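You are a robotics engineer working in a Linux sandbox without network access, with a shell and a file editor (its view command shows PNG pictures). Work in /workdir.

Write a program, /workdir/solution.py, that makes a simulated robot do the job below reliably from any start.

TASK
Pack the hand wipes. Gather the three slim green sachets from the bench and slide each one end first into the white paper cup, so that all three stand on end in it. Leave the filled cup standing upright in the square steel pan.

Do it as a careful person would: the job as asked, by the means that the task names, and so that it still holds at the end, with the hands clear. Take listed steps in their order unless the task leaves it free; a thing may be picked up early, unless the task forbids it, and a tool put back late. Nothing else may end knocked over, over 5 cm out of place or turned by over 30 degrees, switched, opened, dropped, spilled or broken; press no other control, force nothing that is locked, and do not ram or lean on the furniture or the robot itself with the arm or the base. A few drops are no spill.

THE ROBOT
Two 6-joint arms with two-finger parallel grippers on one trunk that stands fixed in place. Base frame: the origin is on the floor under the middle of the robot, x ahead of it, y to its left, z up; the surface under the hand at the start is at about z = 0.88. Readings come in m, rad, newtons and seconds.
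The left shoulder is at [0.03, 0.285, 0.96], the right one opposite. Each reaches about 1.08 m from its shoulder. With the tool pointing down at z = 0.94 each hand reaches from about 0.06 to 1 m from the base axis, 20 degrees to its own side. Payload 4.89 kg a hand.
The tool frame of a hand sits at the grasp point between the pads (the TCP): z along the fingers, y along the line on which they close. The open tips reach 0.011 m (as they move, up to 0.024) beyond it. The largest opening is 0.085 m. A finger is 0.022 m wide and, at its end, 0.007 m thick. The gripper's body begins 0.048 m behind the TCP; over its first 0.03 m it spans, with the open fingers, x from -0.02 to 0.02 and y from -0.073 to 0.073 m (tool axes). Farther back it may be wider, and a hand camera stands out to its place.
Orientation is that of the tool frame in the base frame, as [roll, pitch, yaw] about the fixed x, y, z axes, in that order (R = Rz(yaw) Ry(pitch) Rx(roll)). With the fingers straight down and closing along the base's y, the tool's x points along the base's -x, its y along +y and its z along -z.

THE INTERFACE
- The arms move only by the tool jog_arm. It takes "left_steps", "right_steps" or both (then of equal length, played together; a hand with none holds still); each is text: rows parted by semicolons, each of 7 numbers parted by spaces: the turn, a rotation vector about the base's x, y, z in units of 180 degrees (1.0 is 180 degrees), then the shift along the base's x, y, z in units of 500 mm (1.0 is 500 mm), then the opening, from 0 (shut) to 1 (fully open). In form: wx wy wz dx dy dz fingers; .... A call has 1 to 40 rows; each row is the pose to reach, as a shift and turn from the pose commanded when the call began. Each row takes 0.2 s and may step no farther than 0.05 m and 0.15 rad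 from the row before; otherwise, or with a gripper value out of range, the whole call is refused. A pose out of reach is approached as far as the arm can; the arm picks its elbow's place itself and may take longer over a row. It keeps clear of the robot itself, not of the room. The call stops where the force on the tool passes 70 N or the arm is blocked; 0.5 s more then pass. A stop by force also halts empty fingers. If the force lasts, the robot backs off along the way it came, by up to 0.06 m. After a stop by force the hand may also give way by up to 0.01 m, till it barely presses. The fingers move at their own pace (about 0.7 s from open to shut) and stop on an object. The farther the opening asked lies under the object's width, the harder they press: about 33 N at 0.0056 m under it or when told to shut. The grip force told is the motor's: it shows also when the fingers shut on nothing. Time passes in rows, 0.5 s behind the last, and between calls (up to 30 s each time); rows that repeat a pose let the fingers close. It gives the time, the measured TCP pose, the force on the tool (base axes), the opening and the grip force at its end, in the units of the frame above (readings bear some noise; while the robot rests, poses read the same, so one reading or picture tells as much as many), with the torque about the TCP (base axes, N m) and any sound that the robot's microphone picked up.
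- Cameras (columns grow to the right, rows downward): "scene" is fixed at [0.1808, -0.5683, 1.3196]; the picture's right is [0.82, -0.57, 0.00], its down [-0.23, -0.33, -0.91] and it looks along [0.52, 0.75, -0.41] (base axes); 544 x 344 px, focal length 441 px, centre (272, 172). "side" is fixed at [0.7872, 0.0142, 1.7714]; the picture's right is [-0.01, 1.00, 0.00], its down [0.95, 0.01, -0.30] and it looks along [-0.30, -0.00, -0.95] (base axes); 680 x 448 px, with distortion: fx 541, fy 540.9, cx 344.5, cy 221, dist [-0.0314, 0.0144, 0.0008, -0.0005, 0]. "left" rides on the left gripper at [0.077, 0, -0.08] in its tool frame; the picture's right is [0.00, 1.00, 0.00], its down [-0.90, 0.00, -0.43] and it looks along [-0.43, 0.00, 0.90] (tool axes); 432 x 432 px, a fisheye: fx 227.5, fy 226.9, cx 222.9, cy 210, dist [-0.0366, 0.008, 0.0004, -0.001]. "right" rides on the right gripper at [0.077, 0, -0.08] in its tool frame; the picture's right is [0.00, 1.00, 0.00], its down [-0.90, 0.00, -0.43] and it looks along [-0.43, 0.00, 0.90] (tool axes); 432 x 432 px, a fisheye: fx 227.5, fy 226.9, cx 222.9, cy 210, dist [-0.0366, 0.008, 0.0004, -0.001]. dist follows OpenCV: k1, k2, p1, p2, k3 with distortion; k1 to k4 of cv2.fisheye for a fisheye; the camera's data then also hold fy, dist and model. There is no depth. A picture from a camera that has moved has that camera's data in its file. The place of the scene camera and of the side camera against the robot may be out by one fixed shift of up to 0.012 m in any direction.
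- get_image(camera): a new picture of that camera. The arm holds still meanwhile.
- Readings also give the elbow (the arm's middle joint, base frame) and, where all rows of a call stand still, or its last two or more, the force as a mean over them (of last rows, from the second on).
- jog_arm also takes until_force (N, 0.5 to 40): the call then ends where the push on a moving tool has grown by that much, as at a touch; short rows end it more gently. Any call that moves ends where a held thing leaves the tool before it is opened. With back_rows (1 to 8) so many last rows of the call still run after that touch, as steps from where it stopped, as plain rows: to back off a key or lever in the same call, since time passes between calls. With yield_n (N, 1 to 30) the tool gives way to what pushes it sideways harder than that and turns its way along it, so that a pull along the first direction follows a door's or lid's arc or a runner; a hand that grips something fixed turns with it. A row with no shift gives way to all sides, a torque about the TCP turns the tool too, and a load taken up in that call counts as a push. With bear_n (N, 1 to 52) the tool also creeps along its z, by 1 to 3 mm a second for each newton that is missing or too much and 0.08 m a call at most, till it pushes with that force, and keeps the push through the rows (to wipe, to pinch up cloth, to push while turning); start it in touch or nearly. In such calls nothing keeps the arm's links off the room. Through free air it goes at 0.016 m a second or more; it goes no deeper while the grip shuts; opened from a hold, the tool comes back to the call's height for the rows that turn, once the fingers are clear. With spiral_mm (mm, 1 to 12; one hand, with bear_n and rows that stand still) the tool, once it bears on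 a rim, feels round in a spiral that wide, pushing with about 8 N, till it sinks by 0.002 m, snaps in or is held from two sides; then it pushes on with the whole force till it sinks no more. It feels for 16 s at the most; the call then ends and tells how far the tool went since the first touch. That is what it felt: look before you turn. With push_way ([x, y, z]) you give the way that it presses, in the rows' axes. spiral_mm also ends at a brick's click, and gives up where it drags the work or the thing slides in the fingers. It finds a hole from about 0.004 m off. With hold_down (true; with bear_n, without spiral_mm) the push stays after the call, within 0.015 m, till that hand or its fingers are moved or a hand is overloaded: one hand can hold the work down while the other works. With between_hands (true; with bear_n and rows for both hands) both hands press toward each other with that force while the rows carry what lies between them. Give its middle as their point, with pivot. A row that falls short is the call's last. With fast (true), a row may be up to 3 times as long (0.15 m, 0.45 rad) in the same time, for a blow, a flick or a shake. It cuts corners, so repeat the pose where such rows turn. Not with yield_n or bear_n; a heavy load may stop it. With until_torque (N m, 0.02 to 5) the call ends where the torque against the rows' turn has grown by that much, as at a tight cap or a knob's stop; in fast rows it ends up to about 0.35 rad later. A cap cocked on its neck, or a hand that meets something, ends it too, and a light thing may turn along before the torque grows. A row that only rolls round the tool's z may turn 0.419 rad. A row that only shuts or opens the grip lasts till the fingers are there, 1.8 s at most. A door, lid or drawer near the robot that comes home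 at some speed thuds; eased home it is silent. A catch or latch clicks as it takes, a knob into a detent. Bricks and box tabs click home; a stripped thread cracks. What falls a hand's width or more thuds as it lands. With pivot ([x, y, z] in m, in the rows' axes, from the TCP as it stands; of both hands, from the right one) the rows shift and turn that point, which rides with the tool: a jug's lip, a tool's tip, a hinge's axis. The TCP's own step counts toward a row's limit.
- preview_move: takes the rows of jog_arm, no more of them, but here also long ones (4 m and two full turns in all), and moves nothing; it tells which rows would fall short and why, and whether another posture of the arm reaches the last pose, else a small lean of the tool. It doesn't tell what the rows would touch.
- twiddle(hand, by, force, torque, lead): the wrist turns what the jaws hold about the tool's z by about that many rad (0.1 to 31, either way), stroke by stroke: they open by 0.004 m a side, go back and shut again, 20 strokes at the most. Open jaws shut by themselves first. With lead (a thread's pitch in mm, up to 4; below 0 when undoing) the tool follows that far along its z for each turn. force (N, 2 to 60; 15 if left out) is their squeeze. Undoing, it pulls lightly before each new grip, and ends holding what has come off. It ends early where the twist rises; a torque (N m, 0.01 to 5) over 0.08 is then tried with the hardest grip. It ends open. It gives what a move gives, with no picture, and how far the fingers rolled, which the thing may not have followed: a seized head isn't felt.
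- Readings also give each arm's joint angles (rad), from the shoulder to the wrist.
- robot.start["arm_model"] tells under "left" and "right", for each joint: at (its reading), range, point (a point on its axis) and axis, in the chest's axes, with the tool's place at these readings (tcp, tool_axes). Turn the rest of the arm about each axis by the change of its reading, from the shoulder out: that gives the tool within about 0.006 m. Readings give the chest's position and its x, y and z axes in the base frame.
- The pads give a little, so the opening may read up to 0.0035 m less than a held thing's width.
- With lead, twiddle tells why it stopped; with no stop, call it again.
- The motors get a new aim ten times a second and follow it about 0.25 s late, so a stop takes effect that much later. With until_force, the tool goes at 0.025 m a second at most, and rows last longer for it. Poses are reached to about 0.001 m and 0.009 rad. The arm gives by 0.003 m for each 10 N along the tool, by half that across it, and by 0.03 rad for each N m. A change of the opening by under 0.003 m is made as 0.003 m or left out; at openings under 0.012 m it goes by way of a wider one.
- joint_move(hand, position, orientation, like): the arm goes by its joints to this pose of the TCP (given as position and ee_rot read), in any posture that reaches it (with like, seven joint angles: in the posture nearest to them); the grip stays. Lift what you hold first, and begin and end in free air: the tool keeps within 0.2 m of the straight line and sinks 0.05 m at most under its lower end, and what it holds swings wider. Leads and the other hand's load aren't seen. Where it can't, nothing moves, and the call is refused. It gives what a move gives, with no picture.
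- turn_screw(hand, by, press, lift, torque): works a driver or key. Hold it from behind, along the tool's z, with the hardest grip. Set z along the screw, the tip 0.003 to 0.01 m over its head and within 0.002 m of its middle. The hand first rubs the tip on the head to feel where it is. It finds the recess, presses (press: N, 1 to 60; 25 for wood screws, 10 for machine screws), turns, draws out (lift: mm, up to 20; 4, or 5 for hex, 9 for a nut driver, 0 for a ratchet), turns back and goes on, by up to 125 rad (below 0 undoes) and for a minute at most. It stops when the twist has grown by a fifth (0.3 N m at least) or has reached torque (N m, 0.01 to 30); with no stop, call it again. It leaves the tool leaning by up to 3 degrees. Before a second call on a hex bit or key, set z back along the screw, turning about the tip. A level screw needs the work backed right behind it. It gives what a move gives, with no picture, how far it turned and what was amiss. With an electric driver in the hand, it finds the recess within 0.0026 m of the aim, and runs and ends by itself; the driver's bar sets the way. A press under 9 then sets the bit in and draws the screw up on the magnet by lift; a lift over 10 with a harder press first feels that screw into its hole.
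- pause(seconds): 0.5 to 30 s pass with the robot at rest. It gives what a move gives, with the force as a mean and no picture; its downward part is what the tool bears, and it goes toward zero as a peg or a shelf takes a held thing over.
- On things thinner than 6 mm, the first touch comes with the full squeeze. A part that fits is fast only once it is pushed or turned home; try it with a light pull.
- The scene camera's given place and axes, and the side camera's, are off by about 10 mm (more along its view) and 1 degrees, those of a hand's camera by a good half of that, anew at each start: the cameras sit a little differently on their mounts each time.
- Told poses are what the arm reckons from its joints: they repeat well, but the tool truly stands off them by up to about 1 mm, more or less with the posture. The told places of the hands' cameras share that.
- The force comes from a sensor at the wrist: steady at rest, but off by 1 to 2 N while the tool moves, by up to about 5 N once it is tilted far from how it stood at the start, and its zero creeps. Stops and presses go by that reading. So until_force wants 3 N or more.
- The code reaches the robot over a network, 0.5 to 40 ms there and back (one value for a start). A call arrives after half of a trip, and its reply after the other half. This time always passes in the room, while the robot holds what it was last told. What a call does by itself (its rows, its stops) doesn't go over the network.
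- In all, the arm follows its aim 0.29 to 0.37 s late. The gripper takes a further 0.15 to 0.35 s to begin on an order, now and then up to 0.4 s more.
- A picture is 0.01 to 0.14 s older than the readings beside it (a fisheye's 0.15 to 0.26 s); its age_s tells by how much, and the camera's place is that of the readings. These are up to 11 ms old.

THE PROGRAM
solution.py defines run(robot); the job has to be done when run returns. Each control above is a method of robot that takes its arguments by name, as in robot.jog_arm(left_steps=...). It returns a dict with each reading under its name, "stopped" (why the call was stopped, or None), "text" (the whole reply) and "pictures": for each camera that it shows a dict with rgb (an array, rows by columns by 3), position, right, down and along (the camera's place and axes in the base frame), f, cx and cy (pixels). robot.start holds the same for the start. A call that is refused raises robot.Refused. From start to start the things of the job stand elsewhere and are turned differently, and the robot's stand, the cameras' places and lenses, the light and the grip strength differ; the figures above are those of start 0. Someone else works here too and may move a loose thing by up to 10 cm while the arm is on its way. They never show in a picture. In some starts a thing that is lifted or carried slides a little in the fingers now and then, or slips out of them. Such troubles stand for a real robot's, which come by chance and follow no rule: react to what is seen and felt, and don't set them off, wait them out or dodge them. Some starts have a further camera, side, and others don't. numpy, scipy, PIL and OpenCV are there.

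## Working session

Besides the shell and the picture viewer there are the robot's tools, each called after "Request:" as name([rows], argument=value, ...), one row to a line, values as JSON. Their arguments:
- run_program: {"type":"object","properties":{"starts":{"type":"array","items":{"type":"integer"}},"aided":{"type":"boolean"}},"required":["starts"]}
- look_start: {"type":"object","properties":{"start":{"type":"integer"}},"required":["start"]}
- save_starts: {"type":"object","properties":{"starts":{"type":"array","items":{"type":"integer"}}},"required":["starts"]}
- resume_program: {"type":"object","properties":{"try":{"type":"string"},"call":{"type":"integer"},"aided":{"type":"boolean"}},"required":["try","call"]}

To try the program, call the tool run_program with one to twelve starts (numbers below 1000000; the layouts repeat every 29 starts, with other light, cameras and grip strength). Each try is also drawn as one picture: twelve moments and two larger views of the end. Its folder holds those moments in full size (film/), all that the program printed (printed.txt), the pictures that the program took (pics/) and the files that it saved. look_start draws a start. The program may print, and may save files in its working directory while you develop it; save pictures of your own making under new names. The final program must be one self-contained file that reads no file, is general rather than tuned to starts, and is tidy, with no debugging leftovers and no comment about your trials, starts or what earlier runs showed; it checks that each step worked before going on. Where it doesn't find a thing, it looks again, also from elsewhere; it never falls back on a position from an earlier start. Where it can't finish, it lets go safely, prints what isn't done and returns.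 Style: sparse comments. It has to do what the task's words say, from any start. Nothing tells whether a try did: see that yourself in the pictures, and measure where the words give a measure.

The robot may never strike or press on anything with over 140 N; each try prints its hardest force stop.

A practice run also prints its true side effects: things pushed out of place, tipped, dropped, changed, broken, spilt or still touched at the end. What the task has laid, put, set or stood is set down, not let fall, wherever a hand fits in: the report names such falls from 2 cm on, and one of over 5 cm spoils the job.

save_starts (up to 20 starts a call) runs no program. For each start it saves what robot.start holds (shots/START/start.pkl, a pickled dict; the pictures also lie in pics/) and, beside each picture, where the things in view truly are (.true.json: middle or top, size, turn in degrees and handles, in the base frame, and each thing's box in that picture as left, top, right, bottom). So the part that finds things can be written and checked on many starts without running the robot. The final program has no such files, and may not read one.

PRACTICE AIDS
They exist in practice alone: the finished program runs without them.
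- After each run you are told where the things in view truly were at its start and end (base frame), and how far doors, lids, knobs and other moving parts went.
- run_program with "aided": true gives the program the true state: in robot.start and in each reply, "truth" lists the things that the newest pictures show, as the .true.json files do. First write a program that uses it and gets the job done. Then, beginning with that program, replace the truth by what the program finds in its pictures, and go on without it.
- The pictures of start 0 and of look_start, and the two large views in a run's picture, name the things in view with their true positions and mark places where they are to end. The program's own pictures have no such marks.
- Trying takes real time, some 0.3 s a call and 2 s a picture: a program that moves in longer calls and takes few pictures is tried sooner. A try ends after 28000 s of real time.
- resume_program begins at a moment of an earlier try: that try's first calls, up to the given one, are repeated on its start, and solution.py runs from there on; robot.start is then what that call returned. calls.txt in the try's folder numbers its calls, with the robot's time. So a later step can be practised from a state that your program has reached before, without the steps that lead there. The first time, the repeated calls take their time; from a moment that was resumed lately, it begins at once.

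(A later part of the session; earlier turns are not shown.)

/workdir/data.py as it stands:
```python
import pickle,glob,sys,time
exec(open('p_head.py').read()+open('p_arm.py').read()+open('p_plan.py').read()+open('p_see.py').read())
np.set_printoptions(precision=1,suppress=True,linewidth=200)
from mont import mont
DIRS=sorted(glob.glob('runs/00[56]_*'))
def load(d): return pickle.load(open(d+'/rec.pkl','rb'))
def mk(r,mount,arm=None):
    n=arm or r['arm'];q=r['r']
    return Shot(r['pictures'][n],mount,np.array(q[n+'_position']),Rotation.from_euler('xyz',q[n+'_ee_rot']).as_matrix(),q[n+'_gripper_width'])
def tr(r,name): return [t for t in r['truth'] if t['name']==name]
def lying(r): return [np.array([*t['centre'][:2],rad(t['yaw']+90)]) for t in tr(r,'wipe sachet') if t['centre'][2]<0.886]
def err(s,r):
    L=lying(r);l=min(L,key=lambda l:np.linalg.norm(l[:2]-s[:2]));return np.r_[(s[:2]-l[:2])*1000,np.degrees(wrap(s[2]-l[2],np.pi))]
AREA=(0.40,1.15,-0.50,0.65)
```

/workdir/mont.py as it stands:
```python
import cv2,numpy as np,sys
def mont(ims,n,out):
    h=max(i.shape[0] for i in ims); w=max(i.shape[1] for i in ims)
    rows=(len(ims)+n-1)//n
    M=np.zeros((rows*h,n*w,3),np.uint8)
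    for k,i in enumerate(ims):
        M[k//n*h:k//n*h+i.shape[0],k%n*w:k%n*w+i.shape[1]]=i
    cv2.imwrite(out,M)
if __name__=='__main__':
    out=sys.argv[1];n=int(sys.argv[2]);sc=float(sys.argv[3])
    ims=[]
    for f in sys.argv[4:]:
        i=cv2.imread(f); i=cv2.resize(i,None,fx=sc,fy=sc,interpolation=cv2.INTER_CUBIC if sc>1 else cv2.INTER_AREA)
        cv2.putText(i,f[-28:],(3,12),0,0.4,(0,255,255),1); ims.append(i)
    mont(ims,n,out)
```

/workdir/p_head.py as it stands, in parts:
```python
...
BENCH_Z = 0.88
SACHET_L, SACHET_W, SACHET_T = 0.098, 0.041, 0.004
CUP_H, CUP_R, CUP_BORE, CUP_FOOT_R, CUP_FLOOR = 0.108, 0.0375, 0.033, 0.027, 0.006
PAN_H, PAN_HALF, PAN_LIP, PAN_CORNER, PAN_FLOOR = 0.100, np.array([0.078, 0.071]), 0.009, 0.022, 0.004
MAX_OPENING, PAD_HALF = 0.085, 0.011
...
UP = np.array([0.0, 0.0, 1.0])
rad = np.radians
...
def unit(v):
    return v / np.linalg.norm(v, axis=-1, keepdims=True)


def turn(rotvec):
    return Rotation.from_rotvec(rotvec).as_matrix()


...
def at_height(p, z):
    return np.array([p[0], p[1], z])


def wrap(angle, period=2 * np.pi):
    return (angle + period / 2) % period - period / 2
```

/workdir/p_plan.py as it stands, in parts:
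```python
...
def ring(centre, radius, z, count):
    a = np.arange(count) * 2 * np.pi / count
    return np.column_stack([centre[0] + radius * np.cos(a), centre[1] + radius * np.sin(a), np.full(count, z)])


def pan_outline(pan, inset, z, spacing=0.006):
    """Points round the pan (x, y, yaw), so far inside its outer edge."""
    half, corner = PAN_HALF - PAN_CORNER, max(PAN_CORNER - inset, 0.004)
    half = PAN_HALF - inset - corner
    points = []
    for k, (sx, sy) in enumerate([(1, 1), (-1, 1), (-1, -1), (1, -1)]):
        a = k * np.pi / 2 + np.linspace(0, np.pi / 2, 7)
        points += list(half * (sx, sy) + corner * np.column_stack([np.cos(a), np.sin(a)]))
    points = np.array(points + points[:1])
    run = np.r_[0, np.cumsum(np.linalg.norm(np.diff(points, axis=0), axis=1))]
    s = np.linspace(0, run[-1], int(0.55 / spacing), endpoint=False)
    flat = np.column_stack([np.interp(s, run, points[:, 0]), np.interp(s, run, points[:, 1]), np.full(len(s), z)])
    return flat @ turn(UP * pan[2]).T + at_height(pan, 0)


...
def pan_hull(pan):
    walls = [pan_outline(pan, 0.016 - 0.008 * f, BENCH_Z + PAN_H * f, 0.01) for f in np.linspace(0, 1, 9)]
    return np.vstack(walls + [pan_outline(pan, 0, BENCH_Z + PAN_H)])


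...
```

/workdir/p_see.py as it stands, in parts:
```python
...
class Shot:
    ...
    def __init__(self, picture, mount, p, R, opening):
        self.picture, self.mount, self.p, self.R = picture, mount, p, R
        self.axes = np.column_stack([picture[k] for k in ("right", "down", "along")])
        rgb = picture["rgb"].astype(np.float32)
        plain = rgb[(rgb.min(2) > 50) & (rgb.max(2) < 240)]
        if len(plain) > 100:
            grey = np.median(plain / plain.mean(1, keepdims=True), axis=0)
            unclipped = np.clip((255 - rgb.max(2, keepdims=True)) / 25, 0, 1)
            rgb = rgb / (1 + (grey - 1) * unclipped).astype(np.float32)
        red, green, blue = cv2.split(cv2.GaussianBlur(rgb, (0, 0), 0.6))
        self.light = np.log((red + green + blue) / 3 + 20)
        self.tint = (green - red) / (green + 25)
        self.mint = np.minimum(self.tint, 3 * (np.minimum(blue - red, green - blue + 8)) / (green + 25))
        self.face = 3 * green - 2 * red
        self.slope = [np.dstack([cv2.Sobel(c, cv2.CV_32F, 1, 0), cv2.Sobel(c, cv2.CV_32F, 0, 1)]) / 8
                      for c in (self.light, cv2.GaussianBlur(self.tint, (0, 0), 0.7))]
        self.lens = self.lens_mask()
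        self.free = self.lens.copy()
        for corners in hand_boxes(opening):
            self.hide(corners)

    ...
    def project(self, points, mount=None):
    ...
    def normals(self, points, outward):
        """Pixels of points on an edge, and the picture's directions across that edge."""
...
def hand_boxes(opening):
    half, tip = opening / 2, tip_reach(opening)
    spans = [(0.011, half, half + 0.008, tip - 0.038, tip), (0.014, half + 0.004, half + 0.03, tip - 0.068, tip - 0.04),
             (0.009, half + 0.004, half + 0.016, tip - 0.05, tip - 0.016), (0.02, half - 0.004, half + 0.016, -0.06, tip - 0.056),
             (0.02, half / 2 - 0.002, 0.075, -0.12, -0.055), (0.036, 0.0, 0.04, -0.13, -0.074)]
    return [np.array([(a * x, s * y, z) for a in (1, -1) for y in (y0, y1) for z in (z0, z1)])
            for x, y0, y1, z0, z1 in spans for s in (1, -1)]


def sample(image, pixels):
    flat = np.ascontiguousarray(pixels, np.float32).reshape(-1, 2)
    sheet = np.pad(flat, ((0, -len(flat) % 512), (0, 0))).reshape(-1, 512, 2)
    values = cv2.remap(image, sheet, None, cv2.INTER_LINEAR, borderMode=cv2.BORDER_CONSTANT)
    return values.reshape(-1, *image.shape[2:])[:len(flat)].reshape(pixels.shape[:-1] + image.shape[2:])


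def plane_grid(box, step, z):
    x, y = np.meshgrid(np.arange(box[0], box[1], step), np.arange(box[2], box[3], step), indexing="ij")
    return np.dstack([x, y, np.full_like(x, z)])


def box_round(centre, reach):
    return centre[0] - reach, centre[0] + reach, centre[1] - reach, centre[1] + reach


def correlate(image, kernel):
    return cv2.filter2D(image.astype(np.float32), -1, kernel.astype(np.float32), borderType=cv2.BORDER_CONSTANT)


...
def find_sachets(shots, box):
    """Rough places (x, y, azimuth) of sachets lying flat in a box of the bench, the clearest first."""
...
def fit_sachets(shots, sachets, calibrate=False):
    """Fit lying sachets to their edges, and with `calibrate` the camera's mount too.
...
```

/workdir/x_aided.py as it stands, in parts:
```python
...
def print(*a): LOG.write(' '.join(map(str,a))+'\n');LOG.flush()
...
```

View /workdir/v/a.png

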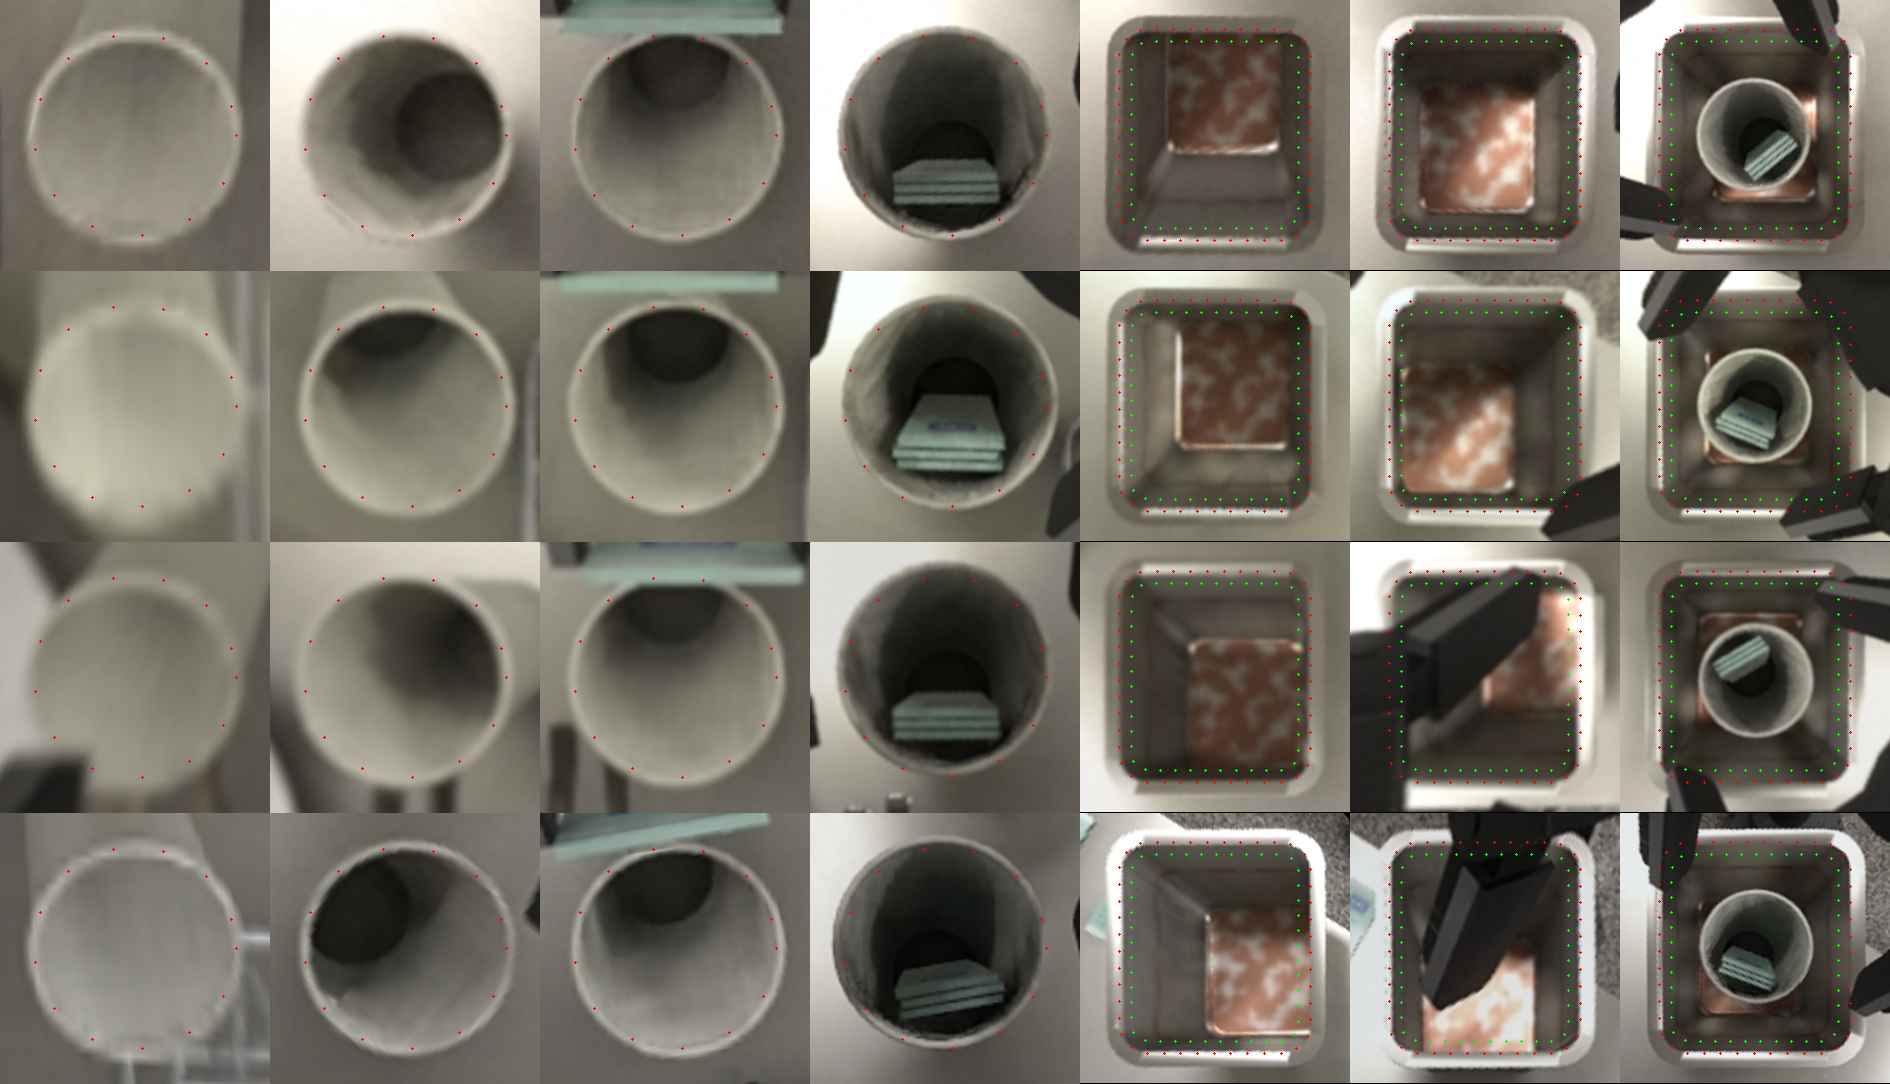

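```bash
cd /workdir; python3 - <<'E'
s=open('p_head.py').read()
s=s.replace("CUP_H, CUP_R, CUP_BORE, CUP_FOOT_R, CUP_FLOOR = 0.108, 0.0375, 0.033, 0.027, 0.006","CUP_H, CUP_R, CUP_LIP, CUP_BORE, CUP_FOOT_R, CUP_FLOOR = 0.108, 0.040, 0.003, 0.033, 0.028, 0.006")
s=s.replace("0.100, np.array([0.078, 0.071]), 0.009, 0.022, 0.004","0.100, np.array([0.088, 0.081]), 0.0105, 0.027, 0.004")
open('p_head.py','w').write(s)
s=open('p_plan.py').read()
s=s.replace("    half, corner = PAN_HALF - PAN_CORNER, max(PAN_CORNER - inset, 0.004)\n","    corner = max(PAN_CORNER - inset, 0.008)\n")
s=s.replace("0.016 - 0.008 * f","0.025 - 0.014 * f").replace("int(0.55 / spacing)","int(0.6 / spacing)")
open('p_plan.py','w').write(s)
s=open('p_see.py').read()
s=s.replace("(0.036, 0.0, 0.04, -0.13, -0.074)]","(0.036, 0.0, 0.04, -0.13, -0.072),\n             (0.02, 0.0, 0.04, -0.13, -0.062)]")
s=s.replace("3 * (np.minimum(blue - red, green - blue + 8)) / (green + 25))","3 * np.minimum(blue - red - 0.1 * (green - red), green - blue + 8) / (green + 25))")
s+='''

def outline_ways(points):
    """Outward and lengthwise directions of a level outline that runs anticlockwise."""
    along = unit(np.roll(points, -1, 0) - np.roll(points, 1, 0))
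    return np.stack([np.cross(along, UP), along], axis=1)


def cup_rim(z):
    return [ring((0, 0), r, z, 72) for r in (CUP_R - CUP_LIP, CUP_R)]


def pan_rim(z=BENCH_Z + PAN_H):
    return [pan_outline((0, 0, 0), inset, z) for inset in (PAN_LIP, 0)]


def find_rims(shots, box, rim, yaws, step, count):
    """Rough places (x, y, yaw) in a box where edges follow the outlines of a level rim."""
    half = int(np.ceil(np.linalg.norm(rim[1][:, :2], axis=1).max() / step)) + 1
    grid = plane_grid(np.array(box) + np.array([-1, 1, -1, 1]) * half * step, step, rim[0][0, 2])
    field = np.zeros((3, *grid.shape[:2]))
    for shot in shots:
        pixels = shot.project(grid)
        free = sample(shot.free, pixels) > 0.99
        gx, gy = np.gradient(sample(shot.light, pixels))
        size = gx ** 2 + gy ** 2 + (10 * step) ** 2
        field += free * np.array([(gx ** 2 - gy ** 2) / size, 2 * gx * gy / size, np.ones_like(size)])
    scores = []
    for yaw in yaws:
        kernel = np.zeros((3, 2 * half + 1, 2 * half + 1))
        for outline in rim:
            points = outline @ turn(UP * yaw).T
            nx, ny = outline_ways(points)[:, 0, :2].T
            i, j = np.round(points[:, :2] / step).astype(int).T + half
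            for layer, values in zip(kernel, (nx ** 2 - ny ** 2, 2 * nx * ny, 1.0)):
                np.add.at(layer, (i, j), values / (2 * len(points)))
        a, b, seen = (correlate(f, cv2.GaussianBlur(k, (0, 0), 0.6)) for f, k in zip(field, kernel))
        scores.append(((a + b) / (seen + 0.5))[half:-half, half:-half])
    scores, grid, found = np.array(scores), grid[half:-half, half:-half], []
    for _ in range(count):
        k, i, j = np.unravel_index(scores.argmax(), scores.shape)
        found.append(np.array([*grid[i, j, :2], yaws[k]]))
        scores[:, np.linalg.norm(grid - grid[i, j], axis=2) < 0.025] = -1
    return found


def rim_scores(shots, rim, place, shifts):
    """How well a rim, brighter than the inside that it bounds, fits at each shift from a place."""
    inner, outer = (outline @ turn(UP * place[2]).T + at_height(place, 0) for outline in rim)
    points, ways = np.vstack([inner, outer]), np.vstack([outline_ways(inner), outline_ways(outer)])
    total, seen = 0.0, 0.0
    for shot in shots:
        pixels, across = shot.normals(points, ways)
        free = ndimage.minimum_filter1d(sample(shot.free, pixels), 3, mode="wrap") > 0.99
        slope = sample(shot.slope[0], shot.project(points + shifts[:, None]))
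        rise, size = np.sum(slope * across, axis=-1), np.linalg.norm(slope, axis=-1)
        rise[:, len(inner):] = np.abs(rise[:, len(inner):])
        aligned = (2 * np.maximum(rise, 0) ** 2 - size ** 2) / (size + 1e-6)
        total = total + (np.maximum(aligned, -0.3 * size) / (size + 0.03) * free).mean(1)
        seen += free.mean()
    return total / max(seen, 0.4)


def fit_rim(shots, rim, place, reach=0.006, turning=False):
    """The best place for a rim near a rough one, and its score."""
    place = np.array(place, float)
    for span in (reach, reach / 5):
        shifts = plane_grid(box_round((0, 0), span) + np.array([0, 1e-6, 0, 1e-6]), span / 6, 0).reshape(-1, 3)
        yaws = place[2] + (np.linspace(-1, 1, 7) * span * 15 if turning else np.zeros(1))
        scores = np.array([rim_scores(shots, rim, (*place[:2], yaw), shifts) for yaw in yaws])
        k, i = np.unravel_index(scores.argmax(), scores.shape)
        place = np.array([*(place[:2] + shifts[i, :2]), yaws[k]])
    return place, scores.max()
'''
open('p_see.py','w').write(s)
E
cat > t4.py <<'E'
exec(open('data.py').read())
M=pickle.load(open('mounts.pkl','rb'))
for d in DIRS:
    R=load(d);mount=M[d].copy()
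    V=[mk(r,mount) for r in R[1:7]]
    S,_=fit_sachets(V,find_sachets(V,AREA));off=np.mean([err(s,R[0]) for s in S],0)[:2]/1000
    cup=np.array(tr(R[0],'paper cup')[0]['centre'][:2])+off
    t=tr(R[0],'steel food pan')[0];pan=np.array([*(t['centre'][:2]+off),rad(t['yaw'])])
    t0=time.time();rim=cup_rim(0.988)
    C=[fit_rim(V,rim,c) for c in find_rims(V,(0.45,1.2,-0.7,0.7),rim,[0],0.002,4)];t1=time.time()
    P=[fit_rim(V,pan_rim(),c,turning=True) for c in find_rims(V,AREA,pan_rim(),rad(np.arange(0,180,6)),0.003,2)]
    print(d[9:],'cup',*['%s %.2f'%((c[:2]-cup)*1000,s) for c,s in C[:3]],'pan',*['%s %.2f'%(np.r_[(c[:2]-pan[:2])*1000,np.degrees(wrap(c[2]-pan[2],np.pi))],s) for c,s in P],'%.1f %.1f'%(t1-t0,time.time()-t1))
    out=[]
    for tag in('before','over','after','cuphover','cuplow'):
        r=[r for r in R if r['tag']==tag][-1]
        if r['arm']!='left' or not tr(r,'paper cup'): continue
        v=mk(r,mount)
        c=find_rims([v],box_round(cup,0.12),rim,[0],0.002,1)[0]
        c,s=fit_rim([v],rim,c);out.append('%s %s %.2f'%(tag,(c[:2]-off-tr(r,'paper cup')[0]['centre'][:2])*1000,s))
    print('        ',*out)
E
python3 t4.py
```

```text
start0 cup [-0.3 -0.1] 0.54 [  71.5 -486.7] 0.31 [ 186.7 -498.1] 0.17 pan [-0.5  0.1 -0.6] 0.71 [-23.1   3.9  -0.9] 0.34 0.3 1.2
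         before [ 0.2 -0.2] 0.74 over [ 0.8 -1.2] 0.54 after [ 0.  -0.2] 0.71 cuphover [-0.4  0. ] 0.68 cuplow [ 0.  -0.2] 0.73
start2 cup [ 0.1 -0. ] 0.42 [  44.9 -600.6] 0.19 [ -70.1 -592.2] 0.33 pan [-0.7  1.  -0.3] 0.66 [-17.1  -6.2  -0.3] 0.36 0.3 1.2
         before [-0.4  1. ] 0.73 over [-1.2  1.8] 0.57 after [-1.4  1.2] 0.70 cuphover [-1.6  1.4] 0.69 cuplow [-1.8  0.8] 0.70
start1 cup [-0.3 -0. ] 0.53 [  -0.9 -598.4] 0.24 [ 119.9 -605.2] 0.17 pan [-0.1  0.2 -0. ] 0.57 [351.7  33.8   1. ] 0.29 0.3 1.3
         before [-0.2  0.2] 0.75 over [0.6 1.6] 0.50 after [0.6 0.8] 0.68 cuphover [0.2 0.6] 0.74 cuplow [0.4 0.4] 0.72
start10 cup [ 2.2 -0.5] 0.52 [  33.4 -409.1] 0.27 [ 151.2 -417.1] 0.16 pan [-1.2  1.1 -0. ] 0.65 [-28.    1.9  -1.1] 0.35 0.3 1.3
         before [-0.6  0.2] 0.72 over [ 0.  -1.4] 0.49 after [-1.   0.2] 0.68 cuphover [-1.  -0.2] 0.68 cuplow [-1.4  0. ] 0.71
start12 cup [-8.6  0.3] 0.44 [ 111.6 -635.3] 0.16 [  -5.4 -626.1] 0.25 pan [-9.6  0.7  0.1] 0.62 [-3.2 17.9 -0.2] 0.34 0.3 1.2
         before [-9.8  0.8] 0.72 over [-9.8  0.4] 0.57 after [-9.6 -0.2] 0.67 cuphover [-9.4 -0.8] 0.71 cuplow [-9.8 -0.4] 0.74
start15 cup [0.3 0.3] 0.43 [  31.9 -676.9] 0.31 [ 147.7 -688.1] 0.16 pan [-1.5  0.7 -0.3] 0.63 [-18.3  -7.5 -89.6] 0.41 0.3 1.2
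         before [-0.2  0.8] 0.72 over [-1.   0.8] 0.48 after [-0.2  0.2] 0.66 cuphover [-1.2  0.4] 0.68 cuplow [-0.8  0. ] 0.66
start17 cup [0.  0.3] 0.56 [  68.6 -426.1] 0.27 [ 190.  -439.7] 0.19 pan [-0.8  0.1 -0.1] 0.57 [ 14.4  10.3 -89.7] 0.30 0.3 1.2
         before [0.8 0.2] 0.72 over [1.2 1. ] 0.49 after [-0.4  1. ] 0.70 cuphover [-0.4  1. ] 0.70 cuplow [-0.6  0.8] 0.69
start19 cup [0.5 0.3] 0.45 [ -48.1 -486.9] 0.34 [  69.9 -495.3] 0.17 pan [-0.7  1.1  0.3] 0.61 [-18.9  -7.9  89.6] 0.34 0.3 1.2
         before [-0.4 -0.4] 0.73 over [-0.8  0. ] 0.59 after [-0.6  0.4] 0.70
start21 cup [-0.5  0.7] 0.53 [ 142.5 -638.3] 0.18 [  22.1 -627.7] 0.26 pan [-0.3  0.3  0.4] 0.67 [415.3  61.1  58.3] 0.29 0.3 1.3
         before [0.4 0.6] 0.79 over [0.  1.4] 0.60 after [0.2 0.6] 0.71 cuphover [0.  0.8] 0.73 cuplow [-0.4  0.8] 0.71
start25 cup [-0.8  1.2] 0.47 [  31.4 -670.4] 0.26 [ 133.2 -671.8] 0.16 pan [-1.   0.8  0.2] 0.64 [  8.6 -14.6  -0.9] 0.32 0.3 1.2
         before [0.6 1.8] 0.75 over [0.2 2. ] 0.45 after [-0.4  1.6] 0.66 cuphover [-1.2  1.6] 0.69 cuplow [-1.2  1.4] 0.70
start3 cup [-0.1  0.5] 0.49 [  24.9 -735.1] 0.32 [ 146.1 -744.3] 0.19 pan [-0.7 -0.1 -0. ] 0.62 [ 260.3 -155.9   13. ] 0.26 0.3 1.2
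         before [-0.2  0.8] 0.77 over [-0.4  1.2] 0.55 after [-0.6  0. ] 0.66 cuphover [-0.8  1.2] 0.71 cuplow [-0.6  0.8] 0.69
start4 cup [0.7 0.4] 0.51 [  52.9 -502.2] 0.26 [ 173.1 -516.8] 0.17 pan [-0.3  1.2  0.7] 0.68 [-33.7  -6.6   1. ] 0.33 0.3 1.2
         before [0.  1.4] 0.76 over [0.  2.2] 0.57 after [-1.2  1.2] 0.71 cuphover [-1.4  1.2] 0.73 cuplow [-1.6  1.4] 0.71
start5 cup [0.1 0.6] 0.50 [ 155.3 -598.2] 0.15 [  40.1 -589.6] 0.35 pan [-1.1  1.2 -0.3] 0.72 [-27.1   4.4  -1. ] 0.38 0.3 1.2
         before [-0.2  1.2] 0.78 over [-0.8  1.6] 0.61 after [0.2 0.6] 0.72 cuphover [-0.2  0.4] 0.71 cuplow [-0.2  0.2] 0.69
start7 cup [-0.3 -0.2] 0.56 [  67.3 -431.6] 0.28 [ 183.1 -443.6] 0.19 pan [ 0.1  0.2 -0.1] 0.72 [  7.9  16.6 -89.5] 0.36 0.3 1.3
         before [-0.8 -0.2] 0.75 over [-0.6  0. ] 0.55 after [-0.2 -0.4] 0.73 cuphover [-0.2 -0.4] 0.68 cuplow [-0.4 -0.6] 0.70
```

```bash
cd /workdir && ls && wc -l p_*.py x_aided.py && cat p_head.py p_arm.py
```

```text
base.py
data.py
exp1.py
mont.py
mounts.pkl
p_arm.py
p_head.py
p_plan.py
p_see.py
pics
runs
shots
showrec.py
solution.py
start0
summ.py
t1.py
t2.py
t3.py
t4.py
t_kin.py
v
x_aided.py
  161 p_arm.py
   46 p_head.py
  109 p_plan.py
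  251 p_see.py
  163 x_aided.py
  730 total
"""Stand three wipe sachets in the paper cup, then stand the cup in the steel pan."""
import cv2
import numpy as np
from scipy import ndimage
from scipy.optimize import least_squares
from scipy.spatial import cKDTree
from scipy.spatial.transform import Rotation

BENCH_Z = 0.88
SACHET_L, SACHET_W, SACHET_T = 0.098, 0.041, 0.004
CUP_H, CUP_R, CUP_LIP, CUP_BORE, CUP_FOOT_R, CUP_FLOOR = 0.108, 0.040, 0.003, 0.033, 0.028, 0.006
PAN_H, PAN_HALF, PAN_LIP, PAN_CORNER, PAN_FLOOR = 0.100, np.array([0.088, 0.081]), 0.0105, 0.027, 0.004
MAX_OPENING, PAD_HALF = 0.085, 0.011
PICK_OPENING, PINCH_OPENING, RELEASE_OPENING, CUP_OPENING = 0.052, 0.036, 0.045, 0.068
OVERHANG = 0.007
UP = np.array([0.0, 0.0, 1.0])
rad = np.radians


class Stuck(Exception):
    """The job can't be carried on."""


def unit(v):
    return v / np.linalg.norm(v, axis=-1, keepdims=True)


def turn(rotvec):
    return Rotation.from_rotvec(rotvec).as_matrix()


def turn_between(a, b):
    return Rotation.from_matrix(b @ a.T).as_rotvec()


def heading(azimuth):
    return np.array([np.cos(azimuth), np.sin(azimuth), 0.0])


def at_height(p, z):
    return np.array([p[0], p[1], z])


def wrap(angle, period=2 * np.pi):
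    return (angle + period / 2) % period - period / 2


# ---------------------------------------------------------------- arms

def aim(azimuth, tilt, camera_up):
    """Tool axes for fingers leaning toward an azimuth, closing level, the camera over or under them."""
    z = heading(azimuth) * np.sin(tilt) - UP * np.cos(tilt)
    x = (heading(azimuth) * np.cos(tilt) + UP * np.sin(tilt)) * (1 if camera_up else -1)
    return np.column_stack([x, np.cross(z, x), z])


def tip_reach(opening):
    return np.interp(opening, [0.0, 0.02, 0.041, 0.05, 0.06, 0.085],
                     [0.0244, 0.0241, 0.0227, 0.0215, 0.0192, 0.0113])


def hand_balls(opening):
    """Balls (x, y, z, radius) that fill the gripper and its camera; the first four are the fingers."""
    half, tip = opening / 2, tip_reach(opening)
    side = [(half + 0.003, tip - 0.010, 0.011), (half + 0.005, tip - 0.028, 0.012),
            (half + 0.010, tip - 0.045, 0.015), (half + 0.018, tip - 0.061, 0.015),
            (half / 2 + 0.037, -0.064, 0.015), (0.053, -0.085, 0.016), (half / 2 + 0.012, -0.062, 0.02),
            (0.022, -0.09, 0.028)]
    balls = [(0, s * y, z, r) for y, z, r in side for s in (1, -1)]
    balls += [(0, 0, z, 0.042) for z in (-0.115, -0.145, -0.175, -0.205)]
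    balls += [(0.083, 0, -0.092, 0.025), (0.052, 0, -0.112, 0.02)]
    return np.array(balls)


class Link:
    """The robot together with its newest readings."""

    def __init__(self, robot):
        self.robot, self.now = robot, robot.start

    def call(self, name, **args):
        reply = getattr(self.robot, name)(**args)
        self.now = {**self.now, **reply}
        return reply


class Arm:
    ROLL_LIMIT = 2.96

    def __init__(self, link, name):
        self.link, self.name = link, name
        self.side = 1 if name == "left" else -1
        self.opening = min(self.width, MAX_OPENING)
        self.goal_p, self.goal_R = self.p, self.R
        model = link.now["arm_model"][name]
        point, axis = np.array(model["point"]), np.array(model["axis"])
        tcp, tool_z = np.array(model["tcp"]), np.array(model["tool_axes"])[2]
        across = axis[1]

        def flat(v):
            return np.linalg.norm(v - across * (v @ across))

        self.hand_length = (tcp - point[5]) @ tool_z
        wrist = tcp - self.hand_length * tool_z
        self.base = np.array(link.now["chest position"]) + at_height(point[0], point[1][2])
        self.offset = (wrist - point[0]) @ across
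        self.upper, self.fore = flat(point[3] - point[1]), flat(point[4] - point[3])
        self.wrist_length = flat(wrist - point[4])

    def reading(self, key):
        return self.link.now[f"{self.name}_{key}"]

    @property
    def p(self):
        return np.array(self.reading("position"))

    @property
    def R(self):
        return Rotation.from_euler("xyz", self.reading("ee_rot")).as_matrix()

    @property
    def width(self):
        return self.reading("gripper_width")

    def wrist_axes(self, p, tool_z):
        wrist = p - self.hand_length * tool_z
        d = wrist - self.base
        plane = np.arctan2(d[1], d[0]) - np.arcsin(np.clip(self.offset / np.hypot(d[0], d[1]), -1, 1))
        across = heading(plane + np.pi / 2)
        return wrist, across, unit(np.cross(tool_z, across))

    def posture(self, p, R):
        """Spare reach (below 0 if the pose can't be taken), wrist roll, and balls that fill wrist and forearm."""
        wrist, across, out = self.wrist_axes(p, R[:, 2])
        roll = np.arctan2(np.cross(-out, R[:, 0]) @ R[:, 2], -out @ R[:, 0])
        knuckle = wrist - self.wrist_length * out
        fore_end = knuckle - self.offset * across
        d = fore_end - self.base
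        span = np.linalg.norm(d)
        spare = min(self.upper + self.fore - 0.006 - span, span - 0.2)
        forward = np.cross(across, UP)
        if abs(roll) > self.ROLL_LIMIT or abs(R[:, 2] @ across) > 0.85 or out @ forward < 0.2:
            spare = min(spare, -0.01)
        along = np.clip((span ** 2 + self.upper ** 2 - self.fore ** 2) / (2 * span), -self.upper, self.upper)
        elbow = self.base + d / span * along + np.cross(d / span, across) * np.sqrt(self.upper ** 2 - along ** 2)
        beyond = -0.2 * self.offset * across
        centres = [wrist, wrist - 0.025 * R[:, 2], knuckle, knuckle - 0.025 * out, (knuckle + fore_end) / 2,
                   fore_end + beyond] + [fore_end + (elbow - fore_end) * f for f in (0.15, 0.3, 0.45)]
        return spare, roll, np.column_stack([centres, np.full(len(centres), 0.052)])

    def balls(self, p, R, opening):
        spare, _, links = self.posture(p, R)
        hand = hand_balls(opening)
        return spare, np.vstack([np.column_stack([hand[:, :3] @ R.T + p, hand[:, 3]]), links])

    def between(self, p0, R0, p1, R1, fractions):
        """Poses on the straight way; a large turn goes the way round that the wrist's range allows."""
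        roll0, roll1 = self.posture(p0, R0)[1], self.posture(p1, R1)[1]
        poses = []
        for f in fractions:
            p = p0 + (p1 - p0) * f
            if abs(roll1 - roll0) < 1.6:
                R = turn(turn_between(R0, R1) * f) @ R0
            else:
                z = unit(R0[:, 2] * (1 - f) + R1[:, 2] * f)
                x = turn(z * (roll0 + (roll1 - roll0) * f)) @ -self.wrist_axes(p, z)[2]
                R = np.column_stack([x, np.cross(z, x), z])
            poses.append((p, R))
        return poses

    def move(self, p=None, R=None, opening=None, stride=0.04, rest=0, **guard):
        """Go straight to a pose, easing in and out. True if nothing stopped the move."""
        p0, R0 = self.goal_p, self.goal_R
        p = p0 if p is None else np.asarray(p, float)
        R = R0 if R is None else R
        if opening is not None:
            self.opening = opening
        probe = self.between(p0, R0, p, R, np.linspace(0, 1, 13))
        angle = 12 * max(np.linalg.norm(turn_between(a[1], b[1])) for a, b in zip(probe, probe[1:]))
        length = max(np.linalg.norm(p - p0) / stride, angle / min(0.125, 4 * stride))
        count = int(np.ceil(length)) + (2 if length > 1 and not guard else 0) or 1
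        pace = np.ones(count)
        if count > 3 and not guard:
            pace[[0, -1]], pace[[1, -2]] = 0.3, 0.7
        poses = self.between(p0, R0, p, R, np.cumsum(pace) / pace.sum()) + [(p, R)] * rest
        for i in range(0, len(poses), 40):
            if not self.play(poses[i:i + 40], **guard):
                return False
        return True

    def play(self, poses, **guard):
        p0, R0 = self.goal_p, self.goal_R
        rows = [[*turn_between(R0, R) / np.pi, *(p - p0) / 0.5, self.opening / MAX_OPENING] for p, R in poses]
        text = "; ".join(" ".join(f"{v:.6f}" for v in row) for row in rows)
        reply = self.link.call("jog_arm", **{f"{self.name}_steps": text}, **guard)
        self.goal_p, self.goal_R = poses[-1]
        missed = (np.linalg.norm(self.p - self.goal_p) > 0.005
                  or np.linalg.norm(turn_between(self.R, self.goal_R)) > 0.03)
        if reply["stopped"] or missed:
            self.goal_p = self.p
            if np.linalg.norm(turn_between(R0, self.goal_R)) > 1e-6 or np.linalg.norm(turn_between(R0, self.R)) > 0.03:
                self.goal_R = self.R
            return False
        return True

    def grip(self, opening):
        self.move(opening=opening, rest=3)
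```

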